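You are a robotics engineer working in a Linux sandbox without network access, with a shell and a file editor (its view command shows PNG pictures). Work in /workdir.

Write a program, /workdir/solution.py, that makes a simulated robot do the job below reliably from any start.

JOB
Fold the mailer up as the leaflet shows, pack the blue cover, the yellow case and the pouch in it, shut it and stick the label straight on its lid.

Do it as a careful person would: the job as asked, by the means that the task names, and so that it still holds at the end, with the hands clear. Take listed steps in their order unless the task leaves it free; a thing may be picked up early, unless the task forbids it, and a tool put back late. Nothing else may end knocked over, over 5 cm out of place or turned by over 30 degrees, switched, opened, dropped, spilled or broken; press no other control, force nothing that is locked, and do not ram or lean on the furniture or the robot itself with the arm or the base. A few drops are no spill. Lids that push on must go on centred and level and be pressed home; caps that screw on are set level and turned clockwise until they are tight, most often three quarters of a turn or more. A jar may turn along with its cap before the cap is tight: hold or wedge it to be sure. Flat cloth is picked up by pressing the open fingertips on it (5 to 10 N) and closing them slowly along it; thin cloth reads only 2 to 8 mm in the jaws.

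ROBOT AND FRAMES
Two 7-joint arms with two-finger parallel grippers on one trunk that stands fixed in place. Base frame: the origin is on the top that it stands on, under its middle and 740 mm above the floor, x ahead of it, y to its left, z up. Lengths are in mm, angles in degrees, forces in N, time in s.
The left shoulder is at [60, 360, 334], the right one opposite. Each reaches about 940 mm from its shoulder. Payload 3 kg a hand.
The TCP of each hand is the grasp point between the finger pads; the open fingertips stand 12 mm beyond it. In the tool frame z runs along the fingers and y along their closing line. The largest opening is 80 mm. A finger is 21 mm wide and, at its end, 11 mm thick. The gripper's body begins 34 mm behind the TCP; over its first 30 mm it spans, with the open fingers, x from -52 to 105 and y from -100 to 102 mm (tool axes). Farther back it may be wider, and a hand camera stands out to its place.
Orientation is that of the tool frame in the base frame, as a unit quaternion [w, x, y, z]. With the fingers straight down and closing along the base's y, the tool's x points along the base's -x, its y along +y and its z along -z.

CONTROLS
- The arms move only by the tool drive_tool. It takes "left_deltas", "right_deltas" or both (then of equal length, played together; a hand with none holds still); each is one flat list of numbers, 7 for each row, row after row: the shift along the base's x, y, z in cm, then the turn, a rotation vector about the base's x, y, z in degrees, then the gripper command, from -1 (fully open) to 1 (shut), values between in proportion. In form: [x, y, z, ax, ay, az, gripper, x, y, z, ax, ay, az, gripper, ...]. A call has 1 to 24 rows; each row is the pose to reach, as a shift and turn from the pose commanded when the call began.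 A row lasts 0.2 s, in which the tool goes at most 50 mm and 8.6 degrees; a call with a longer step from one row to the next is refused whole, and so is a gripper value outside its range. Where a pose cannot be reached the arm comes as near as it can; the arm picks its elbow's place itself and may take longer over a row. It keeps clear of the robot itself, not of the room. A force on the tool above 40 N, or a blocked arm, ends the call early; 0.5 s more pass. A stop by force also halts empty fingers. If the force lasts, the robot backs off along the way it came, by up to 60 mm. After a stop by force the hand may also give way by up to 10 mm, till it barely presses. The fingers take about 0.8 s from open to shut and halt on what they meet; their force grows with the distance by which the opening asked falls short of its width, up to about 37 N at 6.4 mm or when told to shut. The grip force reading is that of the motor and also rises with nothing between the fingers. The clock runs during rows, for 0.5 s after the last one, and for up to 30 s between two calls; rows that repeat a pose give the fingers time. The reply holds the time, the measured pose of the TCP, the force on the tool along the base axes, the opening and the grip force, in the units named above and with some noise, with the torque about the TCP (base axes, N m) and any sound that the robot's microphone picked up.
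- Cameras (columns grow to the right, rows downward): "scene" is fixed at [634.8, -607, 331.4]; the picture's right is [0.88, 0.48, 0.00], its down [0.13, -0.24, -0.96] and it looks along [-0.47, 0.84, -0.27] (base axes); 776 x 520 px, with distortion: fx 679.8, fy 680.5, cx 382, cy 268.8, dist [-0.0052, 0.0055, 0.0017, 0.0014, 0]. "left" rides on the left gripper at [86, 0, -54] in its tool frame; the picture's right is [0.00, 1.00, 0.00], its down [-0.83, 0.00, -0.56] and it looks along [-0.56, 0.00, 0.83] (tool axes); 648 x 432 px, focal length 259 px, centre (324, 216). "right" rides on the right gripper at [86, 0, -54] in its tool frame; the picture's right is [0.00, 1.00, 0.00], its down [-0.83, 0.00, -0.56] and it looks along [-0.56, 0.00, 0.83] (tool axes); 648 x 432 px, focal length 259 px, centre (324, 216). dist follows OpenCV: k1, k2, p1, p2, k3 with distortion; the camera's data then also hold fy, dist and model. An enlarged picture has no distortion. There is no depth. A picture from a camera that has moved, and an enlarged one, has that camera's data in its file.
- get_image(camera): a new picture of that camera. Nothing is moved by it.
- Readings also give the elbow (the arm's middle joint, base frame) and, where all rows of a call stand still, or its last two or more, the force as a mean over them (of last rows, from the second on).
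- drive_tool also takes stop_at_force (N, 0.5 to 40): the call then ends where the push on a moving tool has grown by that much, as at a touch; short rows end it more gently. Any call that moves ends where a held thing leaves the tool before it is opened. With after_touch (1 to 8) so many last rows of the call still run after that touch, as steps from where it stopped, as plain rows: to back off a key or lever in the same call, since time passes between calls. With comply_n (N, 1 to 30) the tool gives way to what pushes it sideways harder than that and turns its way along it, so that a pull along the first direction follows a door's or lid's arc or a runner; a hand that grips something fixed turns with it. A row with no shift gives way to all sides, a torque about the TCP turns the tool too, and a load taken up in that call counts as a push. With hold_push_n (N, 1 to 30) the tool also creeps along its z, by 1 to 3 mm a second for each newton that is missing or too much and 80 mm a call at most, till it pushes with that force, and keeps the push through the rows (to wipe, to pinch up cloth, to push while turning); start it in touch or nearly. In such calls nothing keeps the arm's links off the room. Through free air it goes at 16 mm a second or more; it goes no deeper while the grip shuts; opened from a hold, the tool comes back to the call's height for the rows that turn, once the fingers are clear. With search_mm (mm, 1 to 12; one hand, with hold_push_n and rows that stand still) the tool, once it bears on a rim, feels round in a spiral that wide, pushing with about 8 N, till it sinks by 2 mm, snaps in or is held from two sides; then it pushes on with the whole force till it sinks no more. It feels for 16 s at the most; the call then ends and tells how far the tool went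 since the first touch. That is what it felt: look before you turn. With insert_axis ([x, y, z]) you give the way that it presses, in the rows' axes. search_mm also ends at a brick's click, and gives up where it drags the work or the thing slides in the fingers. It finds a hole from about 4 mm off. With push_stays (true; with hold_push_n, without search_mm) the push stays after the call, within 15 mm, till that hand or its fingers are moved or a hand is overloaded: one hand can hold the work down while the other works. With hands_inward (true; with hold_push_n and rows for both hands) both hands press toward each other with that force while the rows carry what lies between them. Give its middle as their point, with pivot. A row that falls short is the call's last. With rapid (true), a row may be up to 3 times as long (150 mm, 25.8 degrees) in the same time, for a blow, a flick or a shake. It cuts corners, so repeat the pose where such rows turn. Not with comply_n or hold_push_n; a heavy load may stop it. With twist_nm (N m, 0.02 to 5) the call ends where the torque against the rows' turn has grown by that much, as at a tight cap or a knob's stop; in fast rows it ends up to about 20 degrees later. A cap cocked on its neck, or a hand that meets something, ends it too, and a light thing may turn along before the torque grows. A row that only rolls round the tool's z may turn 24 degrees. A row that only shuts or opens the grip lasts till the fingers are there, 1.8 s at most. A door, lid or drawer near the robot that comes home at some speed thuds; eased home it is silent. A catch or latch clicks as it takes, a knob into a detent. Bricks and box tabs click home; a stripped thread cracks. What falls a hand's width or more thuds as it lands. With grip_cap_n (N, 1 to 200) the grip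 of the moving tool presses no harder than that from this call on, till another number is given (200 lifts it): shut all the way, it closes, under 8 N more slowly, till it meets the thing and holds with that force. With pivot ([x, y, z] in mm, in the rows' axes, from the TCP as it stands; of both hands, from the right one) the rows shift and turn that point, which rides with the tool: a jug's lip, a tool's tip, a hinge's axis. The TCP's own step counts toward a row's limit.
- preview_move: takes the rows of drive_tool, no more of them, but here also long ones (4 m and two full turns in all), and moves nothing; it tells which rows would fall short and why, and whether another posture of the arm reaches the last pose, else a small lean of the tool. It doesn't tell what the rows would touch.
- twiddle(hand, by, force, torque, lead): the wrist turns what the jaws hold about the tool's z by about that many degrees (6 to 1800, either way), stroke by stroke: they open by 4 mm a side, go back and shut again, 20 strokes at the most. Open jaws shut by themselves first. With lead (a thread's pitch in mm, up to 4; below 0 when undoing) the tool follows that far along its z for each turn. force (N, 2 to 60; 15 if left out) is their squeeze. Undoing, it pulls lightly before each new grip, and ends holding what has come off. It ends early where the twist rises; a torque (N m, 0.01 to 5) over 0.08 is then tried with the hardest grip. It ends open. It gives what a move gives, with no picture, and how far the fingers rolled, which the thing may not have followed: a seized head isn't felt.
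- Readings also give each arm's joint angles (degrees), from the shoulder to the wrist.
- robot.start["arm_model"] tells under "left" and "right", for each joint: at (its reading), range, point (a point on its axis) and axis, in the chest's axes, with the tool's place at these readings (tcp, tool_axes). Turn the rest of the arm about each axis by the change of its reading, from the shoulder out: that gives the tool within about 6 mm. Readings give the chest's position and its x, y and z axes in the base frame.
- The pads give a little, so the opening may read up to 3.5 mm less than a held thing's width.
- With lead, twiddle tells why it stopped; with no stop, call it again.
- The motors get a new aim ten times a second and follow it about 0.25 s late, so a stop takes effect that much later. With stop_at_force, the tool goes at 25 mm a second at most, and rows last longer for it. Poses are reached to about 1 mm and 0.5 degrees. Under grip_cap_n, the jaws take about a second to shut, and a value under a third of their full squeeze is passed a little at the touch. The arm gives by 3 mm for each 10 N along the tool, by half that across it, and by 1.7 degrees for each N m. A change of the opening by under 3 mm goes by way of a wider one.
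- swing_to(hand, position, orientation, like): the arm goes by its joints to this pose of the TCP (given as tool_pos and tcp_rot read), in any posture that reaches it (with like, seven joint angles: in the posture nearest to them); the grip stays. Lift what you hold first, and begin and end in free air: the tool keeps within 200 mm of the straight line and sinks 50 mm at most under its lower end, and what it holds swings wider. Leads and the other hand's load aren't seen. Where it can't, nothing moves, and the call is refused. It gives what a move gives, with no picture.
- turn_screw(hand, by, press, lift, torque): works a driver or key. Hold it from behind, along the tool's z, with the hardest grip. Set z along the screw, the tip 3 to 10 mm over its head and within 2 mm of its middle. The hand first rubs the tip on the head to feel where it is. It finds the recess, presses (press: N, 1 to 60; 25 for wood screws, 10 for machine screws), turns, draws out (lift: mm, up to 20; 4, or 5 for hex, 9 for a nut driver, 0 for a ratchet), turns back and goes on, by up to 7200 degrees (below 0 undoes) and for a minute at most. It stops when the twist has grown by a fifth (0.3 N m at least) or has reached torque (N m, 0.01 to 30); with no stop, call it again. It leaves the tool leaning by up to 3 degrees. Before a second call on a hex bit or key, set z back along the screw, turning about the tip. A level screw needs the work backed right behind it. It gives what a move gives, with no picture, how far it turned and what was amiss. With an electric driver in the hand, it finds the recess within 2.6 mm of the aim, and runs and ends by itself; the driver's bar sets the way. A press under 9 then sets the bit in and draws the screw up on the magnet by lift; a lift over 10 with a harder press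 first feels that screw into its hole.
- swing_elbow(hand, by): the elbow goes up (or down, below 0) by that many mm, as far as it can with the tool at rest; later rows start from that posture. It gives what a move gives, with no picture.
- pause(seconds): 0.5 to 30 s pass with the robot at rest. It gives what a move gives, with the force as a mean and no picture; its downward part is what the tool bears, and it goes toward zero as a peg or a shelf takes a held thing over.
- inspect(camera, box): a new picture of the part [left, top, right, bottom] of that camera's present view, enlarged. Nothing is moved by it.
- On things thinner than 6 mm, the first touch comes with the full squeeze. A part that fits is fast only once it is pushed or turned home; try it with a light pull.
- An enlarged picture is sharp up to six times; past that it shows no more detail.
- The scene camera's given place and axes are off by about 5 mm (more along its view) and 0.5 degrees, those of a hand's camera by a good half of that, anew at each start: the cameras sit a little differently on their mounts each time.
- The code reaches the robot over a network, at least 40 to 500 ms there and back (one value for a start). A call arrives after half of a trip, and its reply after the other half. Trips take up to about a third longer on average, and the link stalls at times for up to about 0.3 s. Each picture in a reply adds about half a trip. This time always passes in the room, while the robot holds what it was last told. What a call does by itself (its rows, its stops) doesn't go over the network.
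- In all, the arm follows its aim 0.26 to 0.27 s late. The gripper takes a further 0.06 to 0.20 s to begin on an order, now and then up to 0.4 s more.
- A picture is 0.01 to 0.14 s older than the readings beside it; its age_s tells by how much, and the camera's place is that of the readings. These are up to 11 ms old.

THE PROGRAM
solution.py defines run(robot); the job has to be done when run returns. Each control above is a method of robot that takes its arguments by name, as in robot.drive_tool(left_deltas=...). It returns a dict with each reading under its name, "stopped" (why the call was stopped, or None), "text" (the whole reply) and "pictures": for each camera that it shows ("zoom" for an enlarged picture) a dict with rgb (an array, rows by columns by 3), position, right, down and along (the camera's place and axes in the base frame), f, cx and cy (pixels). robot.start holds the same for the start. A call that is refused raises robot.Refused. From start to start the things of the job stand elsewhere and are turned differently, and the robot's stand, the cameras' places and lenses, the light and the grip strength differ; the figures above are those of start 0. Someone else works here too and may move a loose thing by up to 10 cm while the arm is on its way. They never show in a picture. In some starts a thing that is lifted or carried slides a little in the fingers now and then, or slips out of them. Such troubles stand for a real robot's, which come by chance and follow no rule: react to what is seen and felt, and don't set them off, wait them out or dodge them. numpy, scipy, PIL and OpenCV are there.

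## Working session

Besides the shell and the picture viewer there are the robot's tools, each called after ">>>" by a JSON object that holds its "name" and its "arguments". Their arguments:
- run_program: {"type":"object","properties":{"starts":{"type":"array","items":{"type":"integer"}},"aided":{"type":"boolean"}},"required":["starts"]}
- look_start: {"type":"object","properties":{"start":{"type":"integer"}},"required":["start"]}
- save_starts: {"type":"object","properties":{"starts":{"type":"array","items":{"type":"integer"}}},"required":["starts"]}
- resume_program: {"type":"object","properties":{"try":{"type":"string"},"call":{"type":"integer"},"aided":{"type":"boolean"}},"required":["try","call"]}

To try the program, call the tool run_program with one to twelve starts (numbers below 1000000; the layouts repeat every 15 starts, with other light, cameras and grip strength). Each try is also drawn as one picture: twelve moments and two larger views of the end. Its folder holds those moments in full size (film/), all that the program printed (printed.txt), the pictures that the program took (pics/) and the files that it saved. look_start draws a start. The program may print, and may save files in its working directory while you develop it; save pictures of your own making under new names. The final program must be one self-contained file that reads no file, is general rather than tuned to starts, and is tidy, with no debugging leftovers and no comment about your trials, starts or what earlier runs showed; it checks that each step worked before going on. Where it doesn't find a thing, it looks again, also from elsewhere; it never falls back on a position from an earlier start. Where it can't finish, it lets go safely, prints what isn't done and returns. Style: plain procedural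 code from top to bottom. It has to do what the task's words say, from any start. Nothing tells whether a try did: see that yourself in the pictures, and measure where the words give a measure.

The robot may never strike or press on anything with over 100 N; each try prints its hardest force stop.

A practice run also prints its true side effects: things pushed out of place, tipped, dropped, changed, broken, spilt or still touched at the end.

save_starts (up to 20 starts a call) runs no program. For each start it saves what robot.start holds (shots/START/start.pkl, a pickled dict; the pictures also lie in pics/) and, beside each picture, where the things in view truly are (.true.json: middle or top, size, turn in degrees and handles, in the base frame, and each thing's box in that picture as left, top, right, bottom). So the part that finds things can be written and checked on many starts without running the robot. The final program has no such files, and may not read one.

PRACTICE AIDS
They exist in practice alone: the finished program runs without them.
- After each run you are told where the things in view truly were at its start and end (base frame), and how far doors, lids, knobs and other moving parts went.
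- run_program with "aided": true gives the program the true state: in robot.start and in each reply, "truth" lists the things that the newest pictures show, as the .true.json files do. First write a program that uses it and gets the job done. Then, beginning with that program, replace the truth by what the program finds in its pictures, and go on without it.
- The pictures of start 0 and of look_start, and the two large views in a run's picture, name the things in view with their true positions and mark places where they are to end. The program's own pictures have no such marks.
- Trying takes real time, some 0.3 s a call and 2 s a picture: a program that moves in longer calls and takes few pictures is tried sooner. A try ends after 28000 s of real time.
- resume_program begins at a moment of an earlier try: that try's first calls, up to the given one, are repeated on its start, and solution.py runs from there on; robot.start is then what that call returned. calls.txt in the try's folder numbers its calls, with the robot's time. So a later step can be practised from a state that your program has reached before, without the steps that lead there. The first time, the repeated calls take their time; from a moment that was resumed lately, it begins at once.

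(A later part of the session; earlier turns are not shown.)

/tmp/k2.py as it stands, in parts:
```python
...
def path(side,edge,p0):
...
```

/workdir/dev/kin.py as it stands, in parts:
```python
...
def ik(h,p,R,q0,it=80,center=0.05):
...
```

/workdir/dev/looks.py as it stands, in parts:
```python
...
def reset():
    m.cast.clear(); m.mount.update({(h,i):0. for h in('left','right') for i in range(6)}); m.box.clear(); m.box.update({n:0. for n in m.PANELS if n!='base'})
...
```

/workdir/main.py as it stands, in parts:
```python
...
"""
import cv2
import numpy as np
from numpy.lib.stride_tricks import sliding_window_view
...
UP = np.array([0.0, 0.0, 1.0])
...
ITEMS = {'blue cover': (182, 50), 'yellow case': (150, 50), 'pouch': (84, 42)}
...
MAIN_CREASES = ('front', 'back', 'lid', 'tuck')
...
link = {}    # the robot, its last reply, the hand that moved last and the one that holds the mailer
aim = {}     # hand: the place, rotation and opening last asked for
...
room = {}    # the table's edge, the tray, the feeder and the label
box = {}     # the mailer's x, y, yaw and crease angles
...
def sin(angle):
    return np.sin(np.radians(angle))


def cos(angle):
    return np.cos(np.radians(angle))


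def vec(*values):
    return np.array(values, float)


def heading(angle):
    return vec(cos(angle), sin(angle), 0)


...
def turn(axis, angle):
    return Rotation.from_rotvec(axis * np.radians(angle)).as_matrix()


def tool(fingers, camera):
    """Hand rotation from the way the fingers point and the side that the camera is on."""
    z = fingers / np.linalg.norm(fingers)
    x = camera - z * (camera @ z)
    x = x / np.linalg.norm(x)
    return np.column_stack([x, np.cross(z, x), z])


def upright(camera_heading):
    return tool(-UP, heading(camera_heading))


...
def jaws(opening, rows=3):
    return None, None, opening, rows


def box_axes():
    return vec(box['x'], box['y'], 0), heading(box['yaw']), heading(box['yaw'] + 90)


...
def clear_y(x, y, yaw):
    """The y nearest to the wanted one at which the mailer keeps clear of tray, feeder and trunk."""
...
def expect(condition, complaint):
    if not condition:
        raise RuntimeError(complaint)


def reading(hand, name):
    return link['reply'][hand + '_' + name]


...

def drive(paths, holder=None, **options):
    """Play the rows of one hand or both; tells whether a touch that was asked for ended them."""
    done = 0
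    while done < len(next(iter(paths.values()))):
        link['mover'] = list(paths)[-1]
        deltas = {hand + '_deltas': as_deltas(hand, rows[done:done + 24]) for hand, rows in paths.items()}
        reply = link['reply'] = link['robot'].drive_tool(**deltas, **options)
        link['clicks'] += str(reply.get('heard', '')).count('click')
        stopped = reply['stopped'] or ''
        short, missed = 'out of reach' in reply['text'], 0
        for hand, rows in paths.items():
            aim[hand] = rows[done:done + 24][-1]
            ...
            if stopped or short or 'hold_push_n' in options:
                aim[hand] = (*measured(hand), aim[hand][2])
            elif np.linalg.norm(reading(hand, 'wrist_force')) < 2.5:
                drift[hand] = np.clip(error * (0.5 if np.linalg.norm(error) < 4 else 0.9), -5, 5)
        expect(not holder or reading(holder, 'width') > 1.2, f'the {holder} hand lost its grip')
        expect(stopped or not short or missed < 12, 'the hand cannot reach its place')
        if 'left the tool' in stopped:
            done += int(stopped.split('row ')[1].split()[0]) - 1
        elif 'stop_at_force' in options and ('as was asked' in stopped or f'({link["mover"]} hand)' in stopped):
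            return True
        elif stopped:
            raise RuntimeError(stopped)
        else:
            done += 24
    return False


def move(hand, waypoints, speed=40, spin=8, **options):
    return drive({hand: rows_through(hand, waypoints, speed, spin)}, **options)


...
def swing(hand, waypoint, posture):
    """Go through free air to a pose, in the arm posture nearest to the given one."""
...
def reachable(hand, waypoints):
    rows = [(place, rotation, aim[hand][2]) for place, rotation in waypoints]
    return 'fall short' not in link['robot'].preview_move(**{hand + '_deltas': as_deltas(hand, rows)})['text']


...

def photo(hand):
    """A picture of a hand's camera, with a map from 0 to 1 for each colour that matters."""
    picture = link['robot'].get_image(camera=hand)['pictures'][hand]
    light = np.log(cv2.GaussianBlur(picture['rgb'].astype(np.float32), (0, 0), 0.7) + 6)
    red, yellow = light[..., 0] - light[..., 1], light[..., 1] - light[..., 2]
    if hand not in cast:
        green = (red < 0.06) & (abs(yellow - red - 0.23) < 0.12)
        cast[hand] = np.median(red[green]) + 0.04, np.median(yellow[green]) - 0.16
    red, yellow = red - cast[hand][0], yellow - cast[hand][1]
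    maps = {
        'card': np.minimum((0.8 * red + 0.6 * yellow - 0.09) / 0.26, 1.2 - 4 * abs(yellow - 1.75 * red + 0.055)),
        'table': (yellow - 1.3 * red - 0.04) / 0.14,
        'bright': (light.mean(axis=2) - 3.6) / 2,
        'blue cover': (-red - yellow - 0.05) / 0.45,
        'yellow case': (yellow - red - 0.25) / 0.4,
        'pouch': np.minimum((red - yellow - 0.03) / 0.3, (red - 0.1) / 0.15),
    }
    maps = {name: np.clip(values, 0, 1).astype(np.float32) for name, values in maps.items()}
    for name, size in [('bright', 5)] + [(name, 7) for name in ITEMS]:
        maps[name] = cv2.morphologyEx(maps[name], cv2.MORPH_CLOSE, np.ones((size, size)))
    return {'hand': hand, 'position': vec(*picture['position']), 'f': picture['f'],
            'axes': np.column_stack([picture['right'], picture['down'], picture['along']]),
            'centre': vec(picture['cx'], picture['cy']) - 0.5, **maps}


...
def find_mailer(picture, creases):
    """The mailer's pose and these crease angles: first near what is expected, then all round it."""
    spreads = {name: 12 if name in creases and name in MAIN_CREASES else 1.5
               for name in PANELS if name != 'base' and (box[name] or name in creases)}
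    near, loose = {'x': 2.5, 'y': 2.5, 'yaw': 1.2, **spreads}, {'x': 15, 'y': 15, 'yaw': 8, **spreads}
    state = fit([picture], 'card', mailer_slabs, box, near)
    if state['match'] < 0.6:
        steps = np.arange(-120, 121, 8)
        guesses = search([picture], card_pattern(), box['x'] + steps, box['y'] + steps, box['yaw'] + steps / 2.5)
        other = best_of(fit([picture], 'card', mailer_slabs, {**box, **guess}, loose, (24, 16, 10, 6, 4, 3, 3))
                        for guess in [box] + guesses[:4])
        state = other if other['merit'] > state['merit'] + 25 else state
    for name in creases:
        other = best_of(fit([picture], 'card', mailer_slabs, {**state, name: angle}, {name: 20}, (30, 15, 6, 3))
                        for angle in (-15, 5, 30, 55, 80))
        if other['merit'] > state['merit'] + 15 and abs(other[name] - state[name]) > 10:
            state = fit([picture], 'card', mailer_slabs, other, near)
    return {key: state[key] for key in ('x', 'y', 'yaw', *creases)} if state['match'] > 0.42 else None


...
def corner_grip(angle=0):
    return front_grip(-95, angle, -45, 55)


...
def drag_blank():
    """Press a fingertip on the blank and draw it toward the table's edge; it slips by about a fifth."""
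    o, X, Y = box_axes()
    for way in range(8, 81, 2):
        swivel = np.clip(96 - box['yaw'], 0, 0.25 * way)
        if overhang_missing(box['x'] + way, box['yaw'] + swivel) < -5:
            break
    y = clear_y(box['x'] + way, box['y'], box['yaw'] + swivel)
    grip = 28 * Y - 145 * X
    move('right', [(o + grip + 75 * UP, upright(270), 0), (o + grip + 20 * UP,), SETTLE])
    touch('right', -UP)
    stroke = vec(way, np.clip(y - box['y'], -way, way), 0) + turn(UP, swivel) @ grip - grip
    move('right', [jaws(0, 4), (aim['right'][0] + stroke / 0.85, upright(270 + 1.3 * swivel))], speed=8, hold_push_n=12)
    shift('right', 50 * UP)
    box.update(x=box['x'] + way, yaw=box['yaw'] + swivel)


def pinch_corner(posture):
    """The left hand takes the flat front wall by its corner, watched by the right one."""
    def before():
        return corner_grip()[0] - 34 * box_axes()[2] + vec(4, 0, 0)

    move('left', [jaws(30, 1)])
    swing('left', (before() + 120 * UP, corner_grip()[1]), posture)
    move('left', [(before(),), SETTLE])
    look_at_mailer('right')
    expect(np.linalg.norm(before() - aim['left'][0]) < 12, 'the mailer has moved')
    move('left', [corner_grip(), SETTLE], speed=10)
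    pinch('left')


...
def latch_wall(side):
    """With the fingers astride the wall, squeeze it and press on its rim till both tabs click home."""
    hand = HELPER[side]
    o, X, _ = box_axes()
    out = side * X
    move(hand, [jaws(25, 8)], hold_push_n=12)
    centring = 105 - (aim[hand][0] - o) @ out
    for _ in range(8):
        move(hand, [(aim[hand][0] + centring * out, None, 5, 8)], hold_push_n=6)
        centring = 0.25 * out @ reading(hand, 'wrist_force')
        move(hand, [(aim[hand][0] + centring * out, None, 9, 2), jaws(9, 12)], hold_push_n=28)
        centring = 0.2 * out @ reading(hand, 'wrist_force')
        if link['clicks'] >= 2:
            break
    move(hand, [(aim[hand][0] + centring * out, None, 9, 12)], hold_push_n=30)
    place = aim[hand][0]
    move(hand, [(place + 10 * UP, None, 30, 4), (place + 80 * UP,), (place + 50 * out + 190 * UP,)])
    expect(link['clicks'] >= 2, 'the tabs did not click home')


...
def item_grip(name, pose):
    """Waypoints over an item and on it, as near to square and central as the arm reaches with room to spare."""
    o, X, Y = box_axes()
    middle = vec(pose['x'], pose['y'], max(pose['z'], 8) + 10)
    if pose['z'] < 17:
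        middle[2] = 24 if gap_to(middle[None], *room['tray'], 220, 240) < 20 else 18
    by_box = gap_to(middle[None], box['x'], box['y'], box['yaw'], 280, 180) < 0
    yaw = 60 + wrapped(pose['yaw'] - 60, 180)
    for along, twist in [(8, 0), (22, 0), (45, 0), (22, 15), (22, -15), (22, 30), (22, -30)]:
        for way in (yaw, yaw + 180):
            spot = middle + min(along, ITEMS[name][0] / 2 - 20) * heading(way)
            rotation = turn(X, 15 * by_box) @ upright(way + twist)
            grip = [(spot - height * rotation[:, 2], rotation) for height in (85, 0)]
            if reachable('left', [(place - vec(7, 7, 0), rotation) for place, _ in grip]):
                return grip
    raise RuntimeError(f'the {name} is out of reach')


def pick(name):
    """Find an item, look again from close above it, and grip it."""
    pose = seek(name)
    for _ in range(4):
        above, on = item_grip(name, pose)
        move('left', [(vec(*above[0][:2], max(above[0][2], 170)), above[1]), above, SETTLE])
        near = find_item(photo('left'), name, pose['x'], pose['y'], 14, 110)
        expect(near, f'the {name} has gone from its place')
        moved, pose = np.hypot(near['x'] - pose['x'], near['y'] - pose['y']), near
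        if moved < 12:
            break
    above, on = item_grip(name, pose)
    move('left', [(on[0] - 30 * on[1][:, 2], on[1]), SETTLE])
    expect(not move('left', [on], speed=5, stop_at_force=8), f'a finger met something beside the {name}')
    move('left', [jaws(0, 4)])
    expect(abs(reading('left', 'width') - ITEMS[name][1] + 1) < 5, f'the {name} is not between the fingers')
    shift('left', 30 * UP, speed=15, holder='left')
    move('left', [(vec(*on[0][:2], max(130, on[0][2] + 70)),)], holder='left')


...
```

```bash
cd /workdir; grep -h 'done packpouch' runs/067*/log.txt | sed 's/ f8[0-9] .*rl9[0-9]//' | cut -c1-200; grep -h 'done shut_lid' runs/067*/log.txt | cut -c1-200; grep -A12 'not between' runs/067_start27/log.txt | sed 's/ f8[0-9] .*rl9[0-9]//' | cut -c1-200; for s in 17 22; do grep -E 'drag_blank:728|pinch_corner:74[03]' runs/067_start$s/log.txt | head -5| cut -c1-150; done; grep -E 'drag_blank:728|pinch_corner:74[03]' runs/064_start4/log.txt | head -5| cut -c1-150
```

```text
# done packpouch from 286 t560 M302,124,-6  blu(-2,-6,11 y1 t0) yel(-1,-4,27 y0 t0) pou(0,-2,43 y0 t0)
# done packpouch from 275 t575 M303,120,-5  blu(0,-4,11 y0 t0) yel(1,-5,27 y0 t0) pou(-1,-3,43 y0 t0)
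# done packpouch from 287 t643 M352,121,-6  blu(-0,-5,11 y1 t0) yel(0,-4,27 y0 t0) pou(-0,-5,43 y0 t0)
# done packpouch from 279 t606 M302,121,-6  blu(-1,-4,11 y1 t0) yel(0,-4,27 y1 t0) pou(-2,-4,43 y1 t0)
# done packpouch from 276 t597 M303,121,-5  blu(0,-5,11 y0 t0) yel(-0,-6,27 y0 t0) pou(-2,-3,43 y0 t0)
# done packpouch from 282 t599 M302,122,-5  blu(-2,-5,11 y0 t0) yel(-1,-4,27 y0 t0) pou(-1,-3,43 y0 t0)
# done packpouch from 291 t649 M301,123,-5  blu(3,-5,11 y1 t0) yel(1,-3,27 y0 t0) pou(0,-2,43 y0 t0)
# done packpouch from 277 t590 M304,123,-5  blu(0,-5,11 y0 t0) yel(-2,-4,27 y0 t0) pou(-2,-3,43 y0 t0)
# done packpouch from 281 t620 M301,124,-6  blu(1,-6,11 y1 t0) yel(0,-3,27 y0 t0) pou(0,5,43 y-23 t0)
# done packpouch from 280 t585 M302,120,-6  blu(-0,-5,11 y1 t0) yel(3,-3,27 y0 t0) pou(1,-4,43 y1 t0)
# done shut_lid from 337 t644 M302,124,-6 f83 b88 l93 t85 lfe89 lbe89 lwg92 lw89 lr81 ll98 rr85  blu(-2,-7,11 y1 t0) yel(0,-4,27 y1 t0) pou(1,-2,43 y0 t0)
# done shut_lid from 326 t666 M301,106,-4 f83 b86 l96 t82 lfe89 lbe89 lwg90 lw89 lr81 ll97 rbe89  blu(0,-4,11 y0 t0) yel(0,-5,27 y0 t0) pou(-1,-2,43 y-1 t0)
# done shut_lid from 338 t737 M352,112,-6 f83 b88 l94 t84 lfe89 lbe89 lwg91 lw89 lr81 ll98 rr83  blu(-2,-4,11 y0 t0) yel(-1,-3,27 y-1 t0) pou(-2,-4,43 y0 t0)
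# done shut_lid from 330 t698 M300,111,-6 f83 b88 l94 t84 lfe89 lbe89 lwg89 lw89 lr81 ll97 rr86  blu(-1,-6,11 y0 t0) yel(-0,-7,27 y1 t0) pou(-2,-6,43 y1 t0)
# done shut_lid from 327 t689 M300,110,-6 f83 b87 l95 t84 lfe89 lbe89 lwg90 lw89 lr80 ll98 rr85  blu(0,-3,11 y0 t0) yel(0,-4,27 y0 t0) pou(-2,-2,43 y0 t0)
# done shut_lid from 333 t688 M302,121,-5 f83 b90 l92 t87 lfe89 lbe89 lwg91 lw89 lr82 ll97 rbe89  blu(-2,-5,11 y-1 t0) yel(-1,-3,27 y-1 t0) pou(-2,-3,43 y-1 t0)
# done shut_lid from 342 t743 M300,114,-4 f83 b87 l94 t84 lfe89 lbe89 lwg92 lw89 lr82 ll96 rr83  blu(3,-5,11 y0 t0) yel(1,-2,27 y0 t0) pou(0,-1,43 y0 t0)
# done shut_lid from 328 t683 M302,112,-5 f83 b87 l94 t84 lfe89 lbe89 lwg90 lw89 lr82 ll97 rwg89 rr84  blu(1,-5,11 y0 t0) yel(-1,-4,27 y-1 t0) pou(-1,-3,43 y-1 t0)
# done shut_lid from 351 t714 M301,123,-6 f83 b91 l90 t89 lfe89 lbe89 lwg90 lw89 lr82 ll96 rr83  blu(-0,-6,11 y1 t0) yel(0,-4,27 y0 t0) pou(1,4,43 y-23 t0)
# done shut_lid from 335 t679 M301,115,-6 f83 b88 l93 t85 lfe89 lbe89 lwg89 lw89 lr81 ll98 rbe89  blu(-1,-8,11 y1 t0) yel(4,-6,27 y0 t0) pou(1,-7,43 y0 t0)
# PRINT Could not pack the pouch: the pouch is not between the fingers.
[318 t605] back_off:1257 |L 189,-224,158 F-0,-0,0 w52.2   M301,125,-5 f83 lfe89 lbe89 lw89 lr82 ll96 rfe89 rr83  blu(0,-5,11 y0 t0) yel(0,-3,27 y0 t0)
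[319 t607] put_in:1034 |L 288,-38,159 F-1,0,0 w52.2   M301,125,-5  blu(0,-5,11 y0 t0) yel(0,-3,27 y0 t0)
[320] look left put_in:1035   M301,125,-5
#   seen 0.3s mailer x301.9(+0.9) y125.8(+0.8) yaw-5.3(-0.3)
[322 t610] put_in:1040 |L 296,94,152 F0,1,-0 w52.2   M301,125,-5 f83 b85 l-16 lfe89 lwg90 lr82 ll96 rwg85 rr83  blu(0,-5,11 y0 t0) yel(0,-3,27 y0 t0) pou(-25,-19,144 y-24 t15)
[323] look left put_in:1041   M301,125,-5 f83 b85 l-16 lfe89 lwg90 lr82 ll96 rwg85 rr83
#   seen 0.5s item_in_hand pouch x-22.6 y-9.3 z9.6 yaw24.1 tilt-0.2 match0.7 true [-23.3  -9.   10.8]
[325 t613] put_in:1044 |L 323,101,112 F0,-0,-0 w52.0   M301,125,-5  blu(0,-5,11 y0 t0) yel(0,-3,27 y0 t0) pou(1,-10,104 y-24 t15)
[326 t616] put_in:1045 |L 324,114,62 F1,0,1 w52.0   M301,125,-5  blu(0,-5,11 y0 t0) yel(0,-3,27 y0 t0) pou(1,3,54 y-24 t15)
[327 t619] put_in:1047 |L 322,91,150 F-2,0,0 w59.2   M301,124,-6  blu(1,-6,11 y1 t0) yel(0,-3,27 y0 t0) pou(0,5,43 y-23 t0)
[328 t620] pack:1053 |L 336,53,221 F-0,0,-0 w59.2   M301,124,-6  blu(1,-6,11 y1 t0) yel(0,-3,27 y0 t0) pou(0,5,43 y-23 t0)
[329] look left pack:1054   M301,124,-6
[25 t43] drag_blank:728 |R 300,80,15 F-6,-1,12 w0.1   M290,227,104 
[33 t54] pinch_corner:740 |L 462,169,2 F1,-0,-1 w30.0   M291,227,104 
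[36 t57] pinch_corner:743 |L 425,164,1 F-0,0,-0 w30.0   M291,227,104 
[62 t133] pinch_corner:740 |L 469,485,2 F0,-0,-1 w29.6   M372,336,-179 b78 l-15 
[65 t136] pinch_corner:743 |L 466,453,2 F-0,0,-0 w29.6   M372,336,-179 b78 l-15 
[25 t43] drag_blank:728 |R 293,65,15 F-4,1,10 w0.1   M281,213,103 
[32 t53] drag_blank:728 |R 301,67,15 F-5,0,12 w0.1   M291,215,104 
[40 t64] pinch_corner:740 |L 461,155,3 F0,-0,-0 w30.1   M291,215,104 
[43 t66] pinch_corner:743 |L 425,150,1 F-0,0,-1 w30.1   M291,215,104 
[69 t137] pinch_corner:740 |L 469,487,1 F1,-0,-1 w29.6   M373,336,-178 l-14 
[25 t49] drag_blank:728 |R 264,59,15 F-6,1,12 w0.2   M304,201,81 
[32 t59] drag_blank:728 |R 281,60,15 F-5,0,13 w0.2   M320,204,86 
[40 t73] pinch_corner:740 |L 463,99,4 F-0,-0,-0 w30.1   M320,203,86 
[43 t76] pinch_corner:743 |L 426,98,1 F-0,-0,-0 w30.1   M320,203,86 
[69 t146] pinch_corner:740 |L 464,487,1 F1,0,-0 w29.8   M368,338,-179 l-14 
```

```bash
cd /workdir; python3 - <<'E'
s=open('main.py').read()
def rep(a,b,n=1):
    global s
    assert s.count(a)==n,(s.count(a),a)
    s=s.replace(a,b)
rep('''def drive(paths, holder=None, **options):
    """Play the rows of one hand or both; tells whether a touch that was asked for ended them."""
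    done = 0
''','''def drive(paths, holder=None, may_bump=False, **options):
    """Play the rows of one hand or both; tells whether a touch or bump that was allowed for ended them."""
    may_bump = may_bump or 'stop_at_force' in options
    done = 0
''')
rep("""        elif 'stop_at_force' in options and ('as was asked' in stopped or""","""        elif may_bump and ('as was asked' in stopped or""")
rep("""    move(hand, [jaws(25, 8)], hold_push_n=12)
    centring = 105 - (aim[hand][0] - o) @ out
    for _ in range(8):
        move(hand, [(aim[hand][0] + centring * out, None, 5, 8)], hold_push_n=6)
        centring = 0.25 * out @ reading(hand, 'wrist_force')
        move(hand, [(aim[hand][0] + centring * out, None, 9, 2), jaws(9, 12)], hold_push_n=28)
        centring = 0.2 * out @ reading(hand, 'wrist_force')
        if link['clicks'] >= 2:
            break
    move(hand, [(aim[hand][0] + centring * out, None, 9, 12)], hold_push_n=30)
""","""    move(hand, [jaws(25, 8)], hold_push_n=12, may_bump=True)
    centring = 105 - (aim[hand][0] - o) @ out
    for _ in range(10):
        move(hand, [(aim[hand][0] + centring * out, None, 5, 8)], hold_push_n=6, may_bump=True)
        centring = 0.25 * out @ reading(hand, 'wrist_force')
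        move(hand, [(aim[hand][0] + centring * out, None, 9, 2), jaws(9, 12)], hold_push_n=28, may_bump=True)
        centring = 0.2 * out @ reading(hand, 'wrist_force')
        if link['clicks'] >= 2:
            break
    move(hand, [(aim[hand][0] + centring * out, None, 9, 12)], hold_push_n=30, may_bump=True)
""")
rep("""    y = clear_y(box['x'] + way, box['y'], box['yaw'] + swivel)
""","""    y = clear_y(box['x'] + way, max(box['y'], room['edge'] - 165), box['yaw'] + swivel)
""")
rep("""    move('right', [jaws(0, 4), (aim['right'][0] + stroke / 0.85, upright(270 + 1.3 * swivel))], speed=8, hold_push_n=12)
""","""    move('right', [jaws(0, 4), (aim['right'][0] + stroke / 0.85, upright(270 + 1.3 * swivel))],
         speed=8, hold_push_n=12, may_bump=True)
""")
rep("""    move('left', [jaws(30, 1)])
    swing('left', (before() + 120 * UP, corner_grip()[1]), posture)
""","""    camera, _, fingers = corner_grip()[1].T
    move('left', [jaws(30, 1)])
    swing('left', (before() + 120 * UP, tool(fingers * cos(15) - UP * sin(15), camera)), posture)
""")
rep("""    spreads = {name: 12 if name in creases and name in MAIN_CREASES else 1.5
""","""    if box['lid'] > 45:
        picture = {**picture, 'card': without_gaps(picture['card'], 9)}
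    spreads = {name: 12 if name in creases and name in MAIN_CREASES else 1.5
""")
rep("""        maps[name] = cv2.morphologyEx(maps[name], cv2.MORPH_CLOSE, np.ones((size, size)))
""","""        maps[name] = without_gaps(maps[name], size)
""")
rep("""def photo(hand):
""","""def without_gaps(image, size):
    return cv2.morphologyEx(image, cv2.MORPH_CLOSE, np.ones((size, size)))


def photo(hand):
""")
rep("if state['match'] > 0.42 else None","if state['match'] > 0.34 else None")
rep("""    for along, twist in [(8, 0), (22, 0), (45, 0), (22, 15), (22, -15), (22, 30), (22, -30)]:
        for way in (yaw, yaw + 180):
            spot = middle + min(along, ITEMS[name][0] / 2 - 20) * heading(way)
            rotation = turn(X, 15 * by_box) @ upright(way + twist)
            grip = [(spot - height * rotation[:, 2], rotation) for height in (85, 0)]
            if reachable('left', [(place - vec(7, 7, 0), rotation) for place, _ in grip]):
                return grip
""","""    grips = [(8, 0), (22, 0), (45, 0), (22, 15), (22, -15), (22, 24), (22, -24), (22, 32), (22, -32)]
    for spare, (along, twist), way in product((5, 0), grips, (yaw, yaw + 180)):
        spot = middle + min(along, ITEMS[name][0] / 2 - 20) * heading(way)
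        rotation = turn(X, 15 * by_box) @ upright(way + twist)
        grip = [(spot - height * rotation[:, 2], rotation) for height in (85, 0)]
        if reachable('left', [(place - vec(spare, spare, 0), rotation) for place, _ in grip]):
            return grip
""")
rep("import cv2\n","from itertools import product\n\nimport cv2\n")
rep("""    expect(abs(reading('left', 'width') - ITEMS[name][1] + 1) < 5, f""","""    expect(-6 < reading('left', 'width') - ITEMS[name][1] < 14, f""")
open('main.py','w').write(s)
E
python3 -c "import main"; python3 - <<'E'
import sys; sys.path.insert(0,'/workdir/dev')
import kin, looks as L, numpy as np
m=L.m; L.reset(); UP=m.UP
for pose in((326,204,87),(326,225,87),(291,215,104),(335,195,85),(250,240,95)):
    m.box.update(zip(('x','y','yaw'),pose)); p,R=m.corner_grip(); b=p-34*m.box_axes()[2]+m.vec(4,0,0); c,_,f=R.T; R2=m.tool(f*m.cos(15)-UP*m.sin(15),c)
    print(pose,[(lambda r:(r[0].round().astype(int).tolist()[1:4],round(r[1])))(kin.ik('left',pp,RR,[36,60,-2,86,-8,118,-96])) for pp,RR in((b,R),(b+120*UP,R2),(b,R2),(p,R))])
E
```

```text
(326, 204, 87) [([99, -16, 17], 27), ([56, 2, 73], 0), ([72, 1, 62], 0), ([81, -1, 54], 0)]
(326, 225, 87) [([89, -6, 38], 0), ([54, 2, 78], 0), ([70, 1, 68], 0), ([77, 0, 61], 0)]
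(291, 215, 104) [([81, 0, 54], 0), ([50, 1, 85], 0), ([66, 1, 76], 0), ([74, 1, 68], 0)]
(335, 195, 85) [([99, -19, 17], 31), ([59, 2, 69], 0), ([76, 1, 56], 0), ([85, -2, 46], 0)]
(250, 240, 95) [([70, 1, 76], 0), ([43, 3, 99], 0), ([59, 2, 91], 0), ([66, 2, 85], 0)]
```

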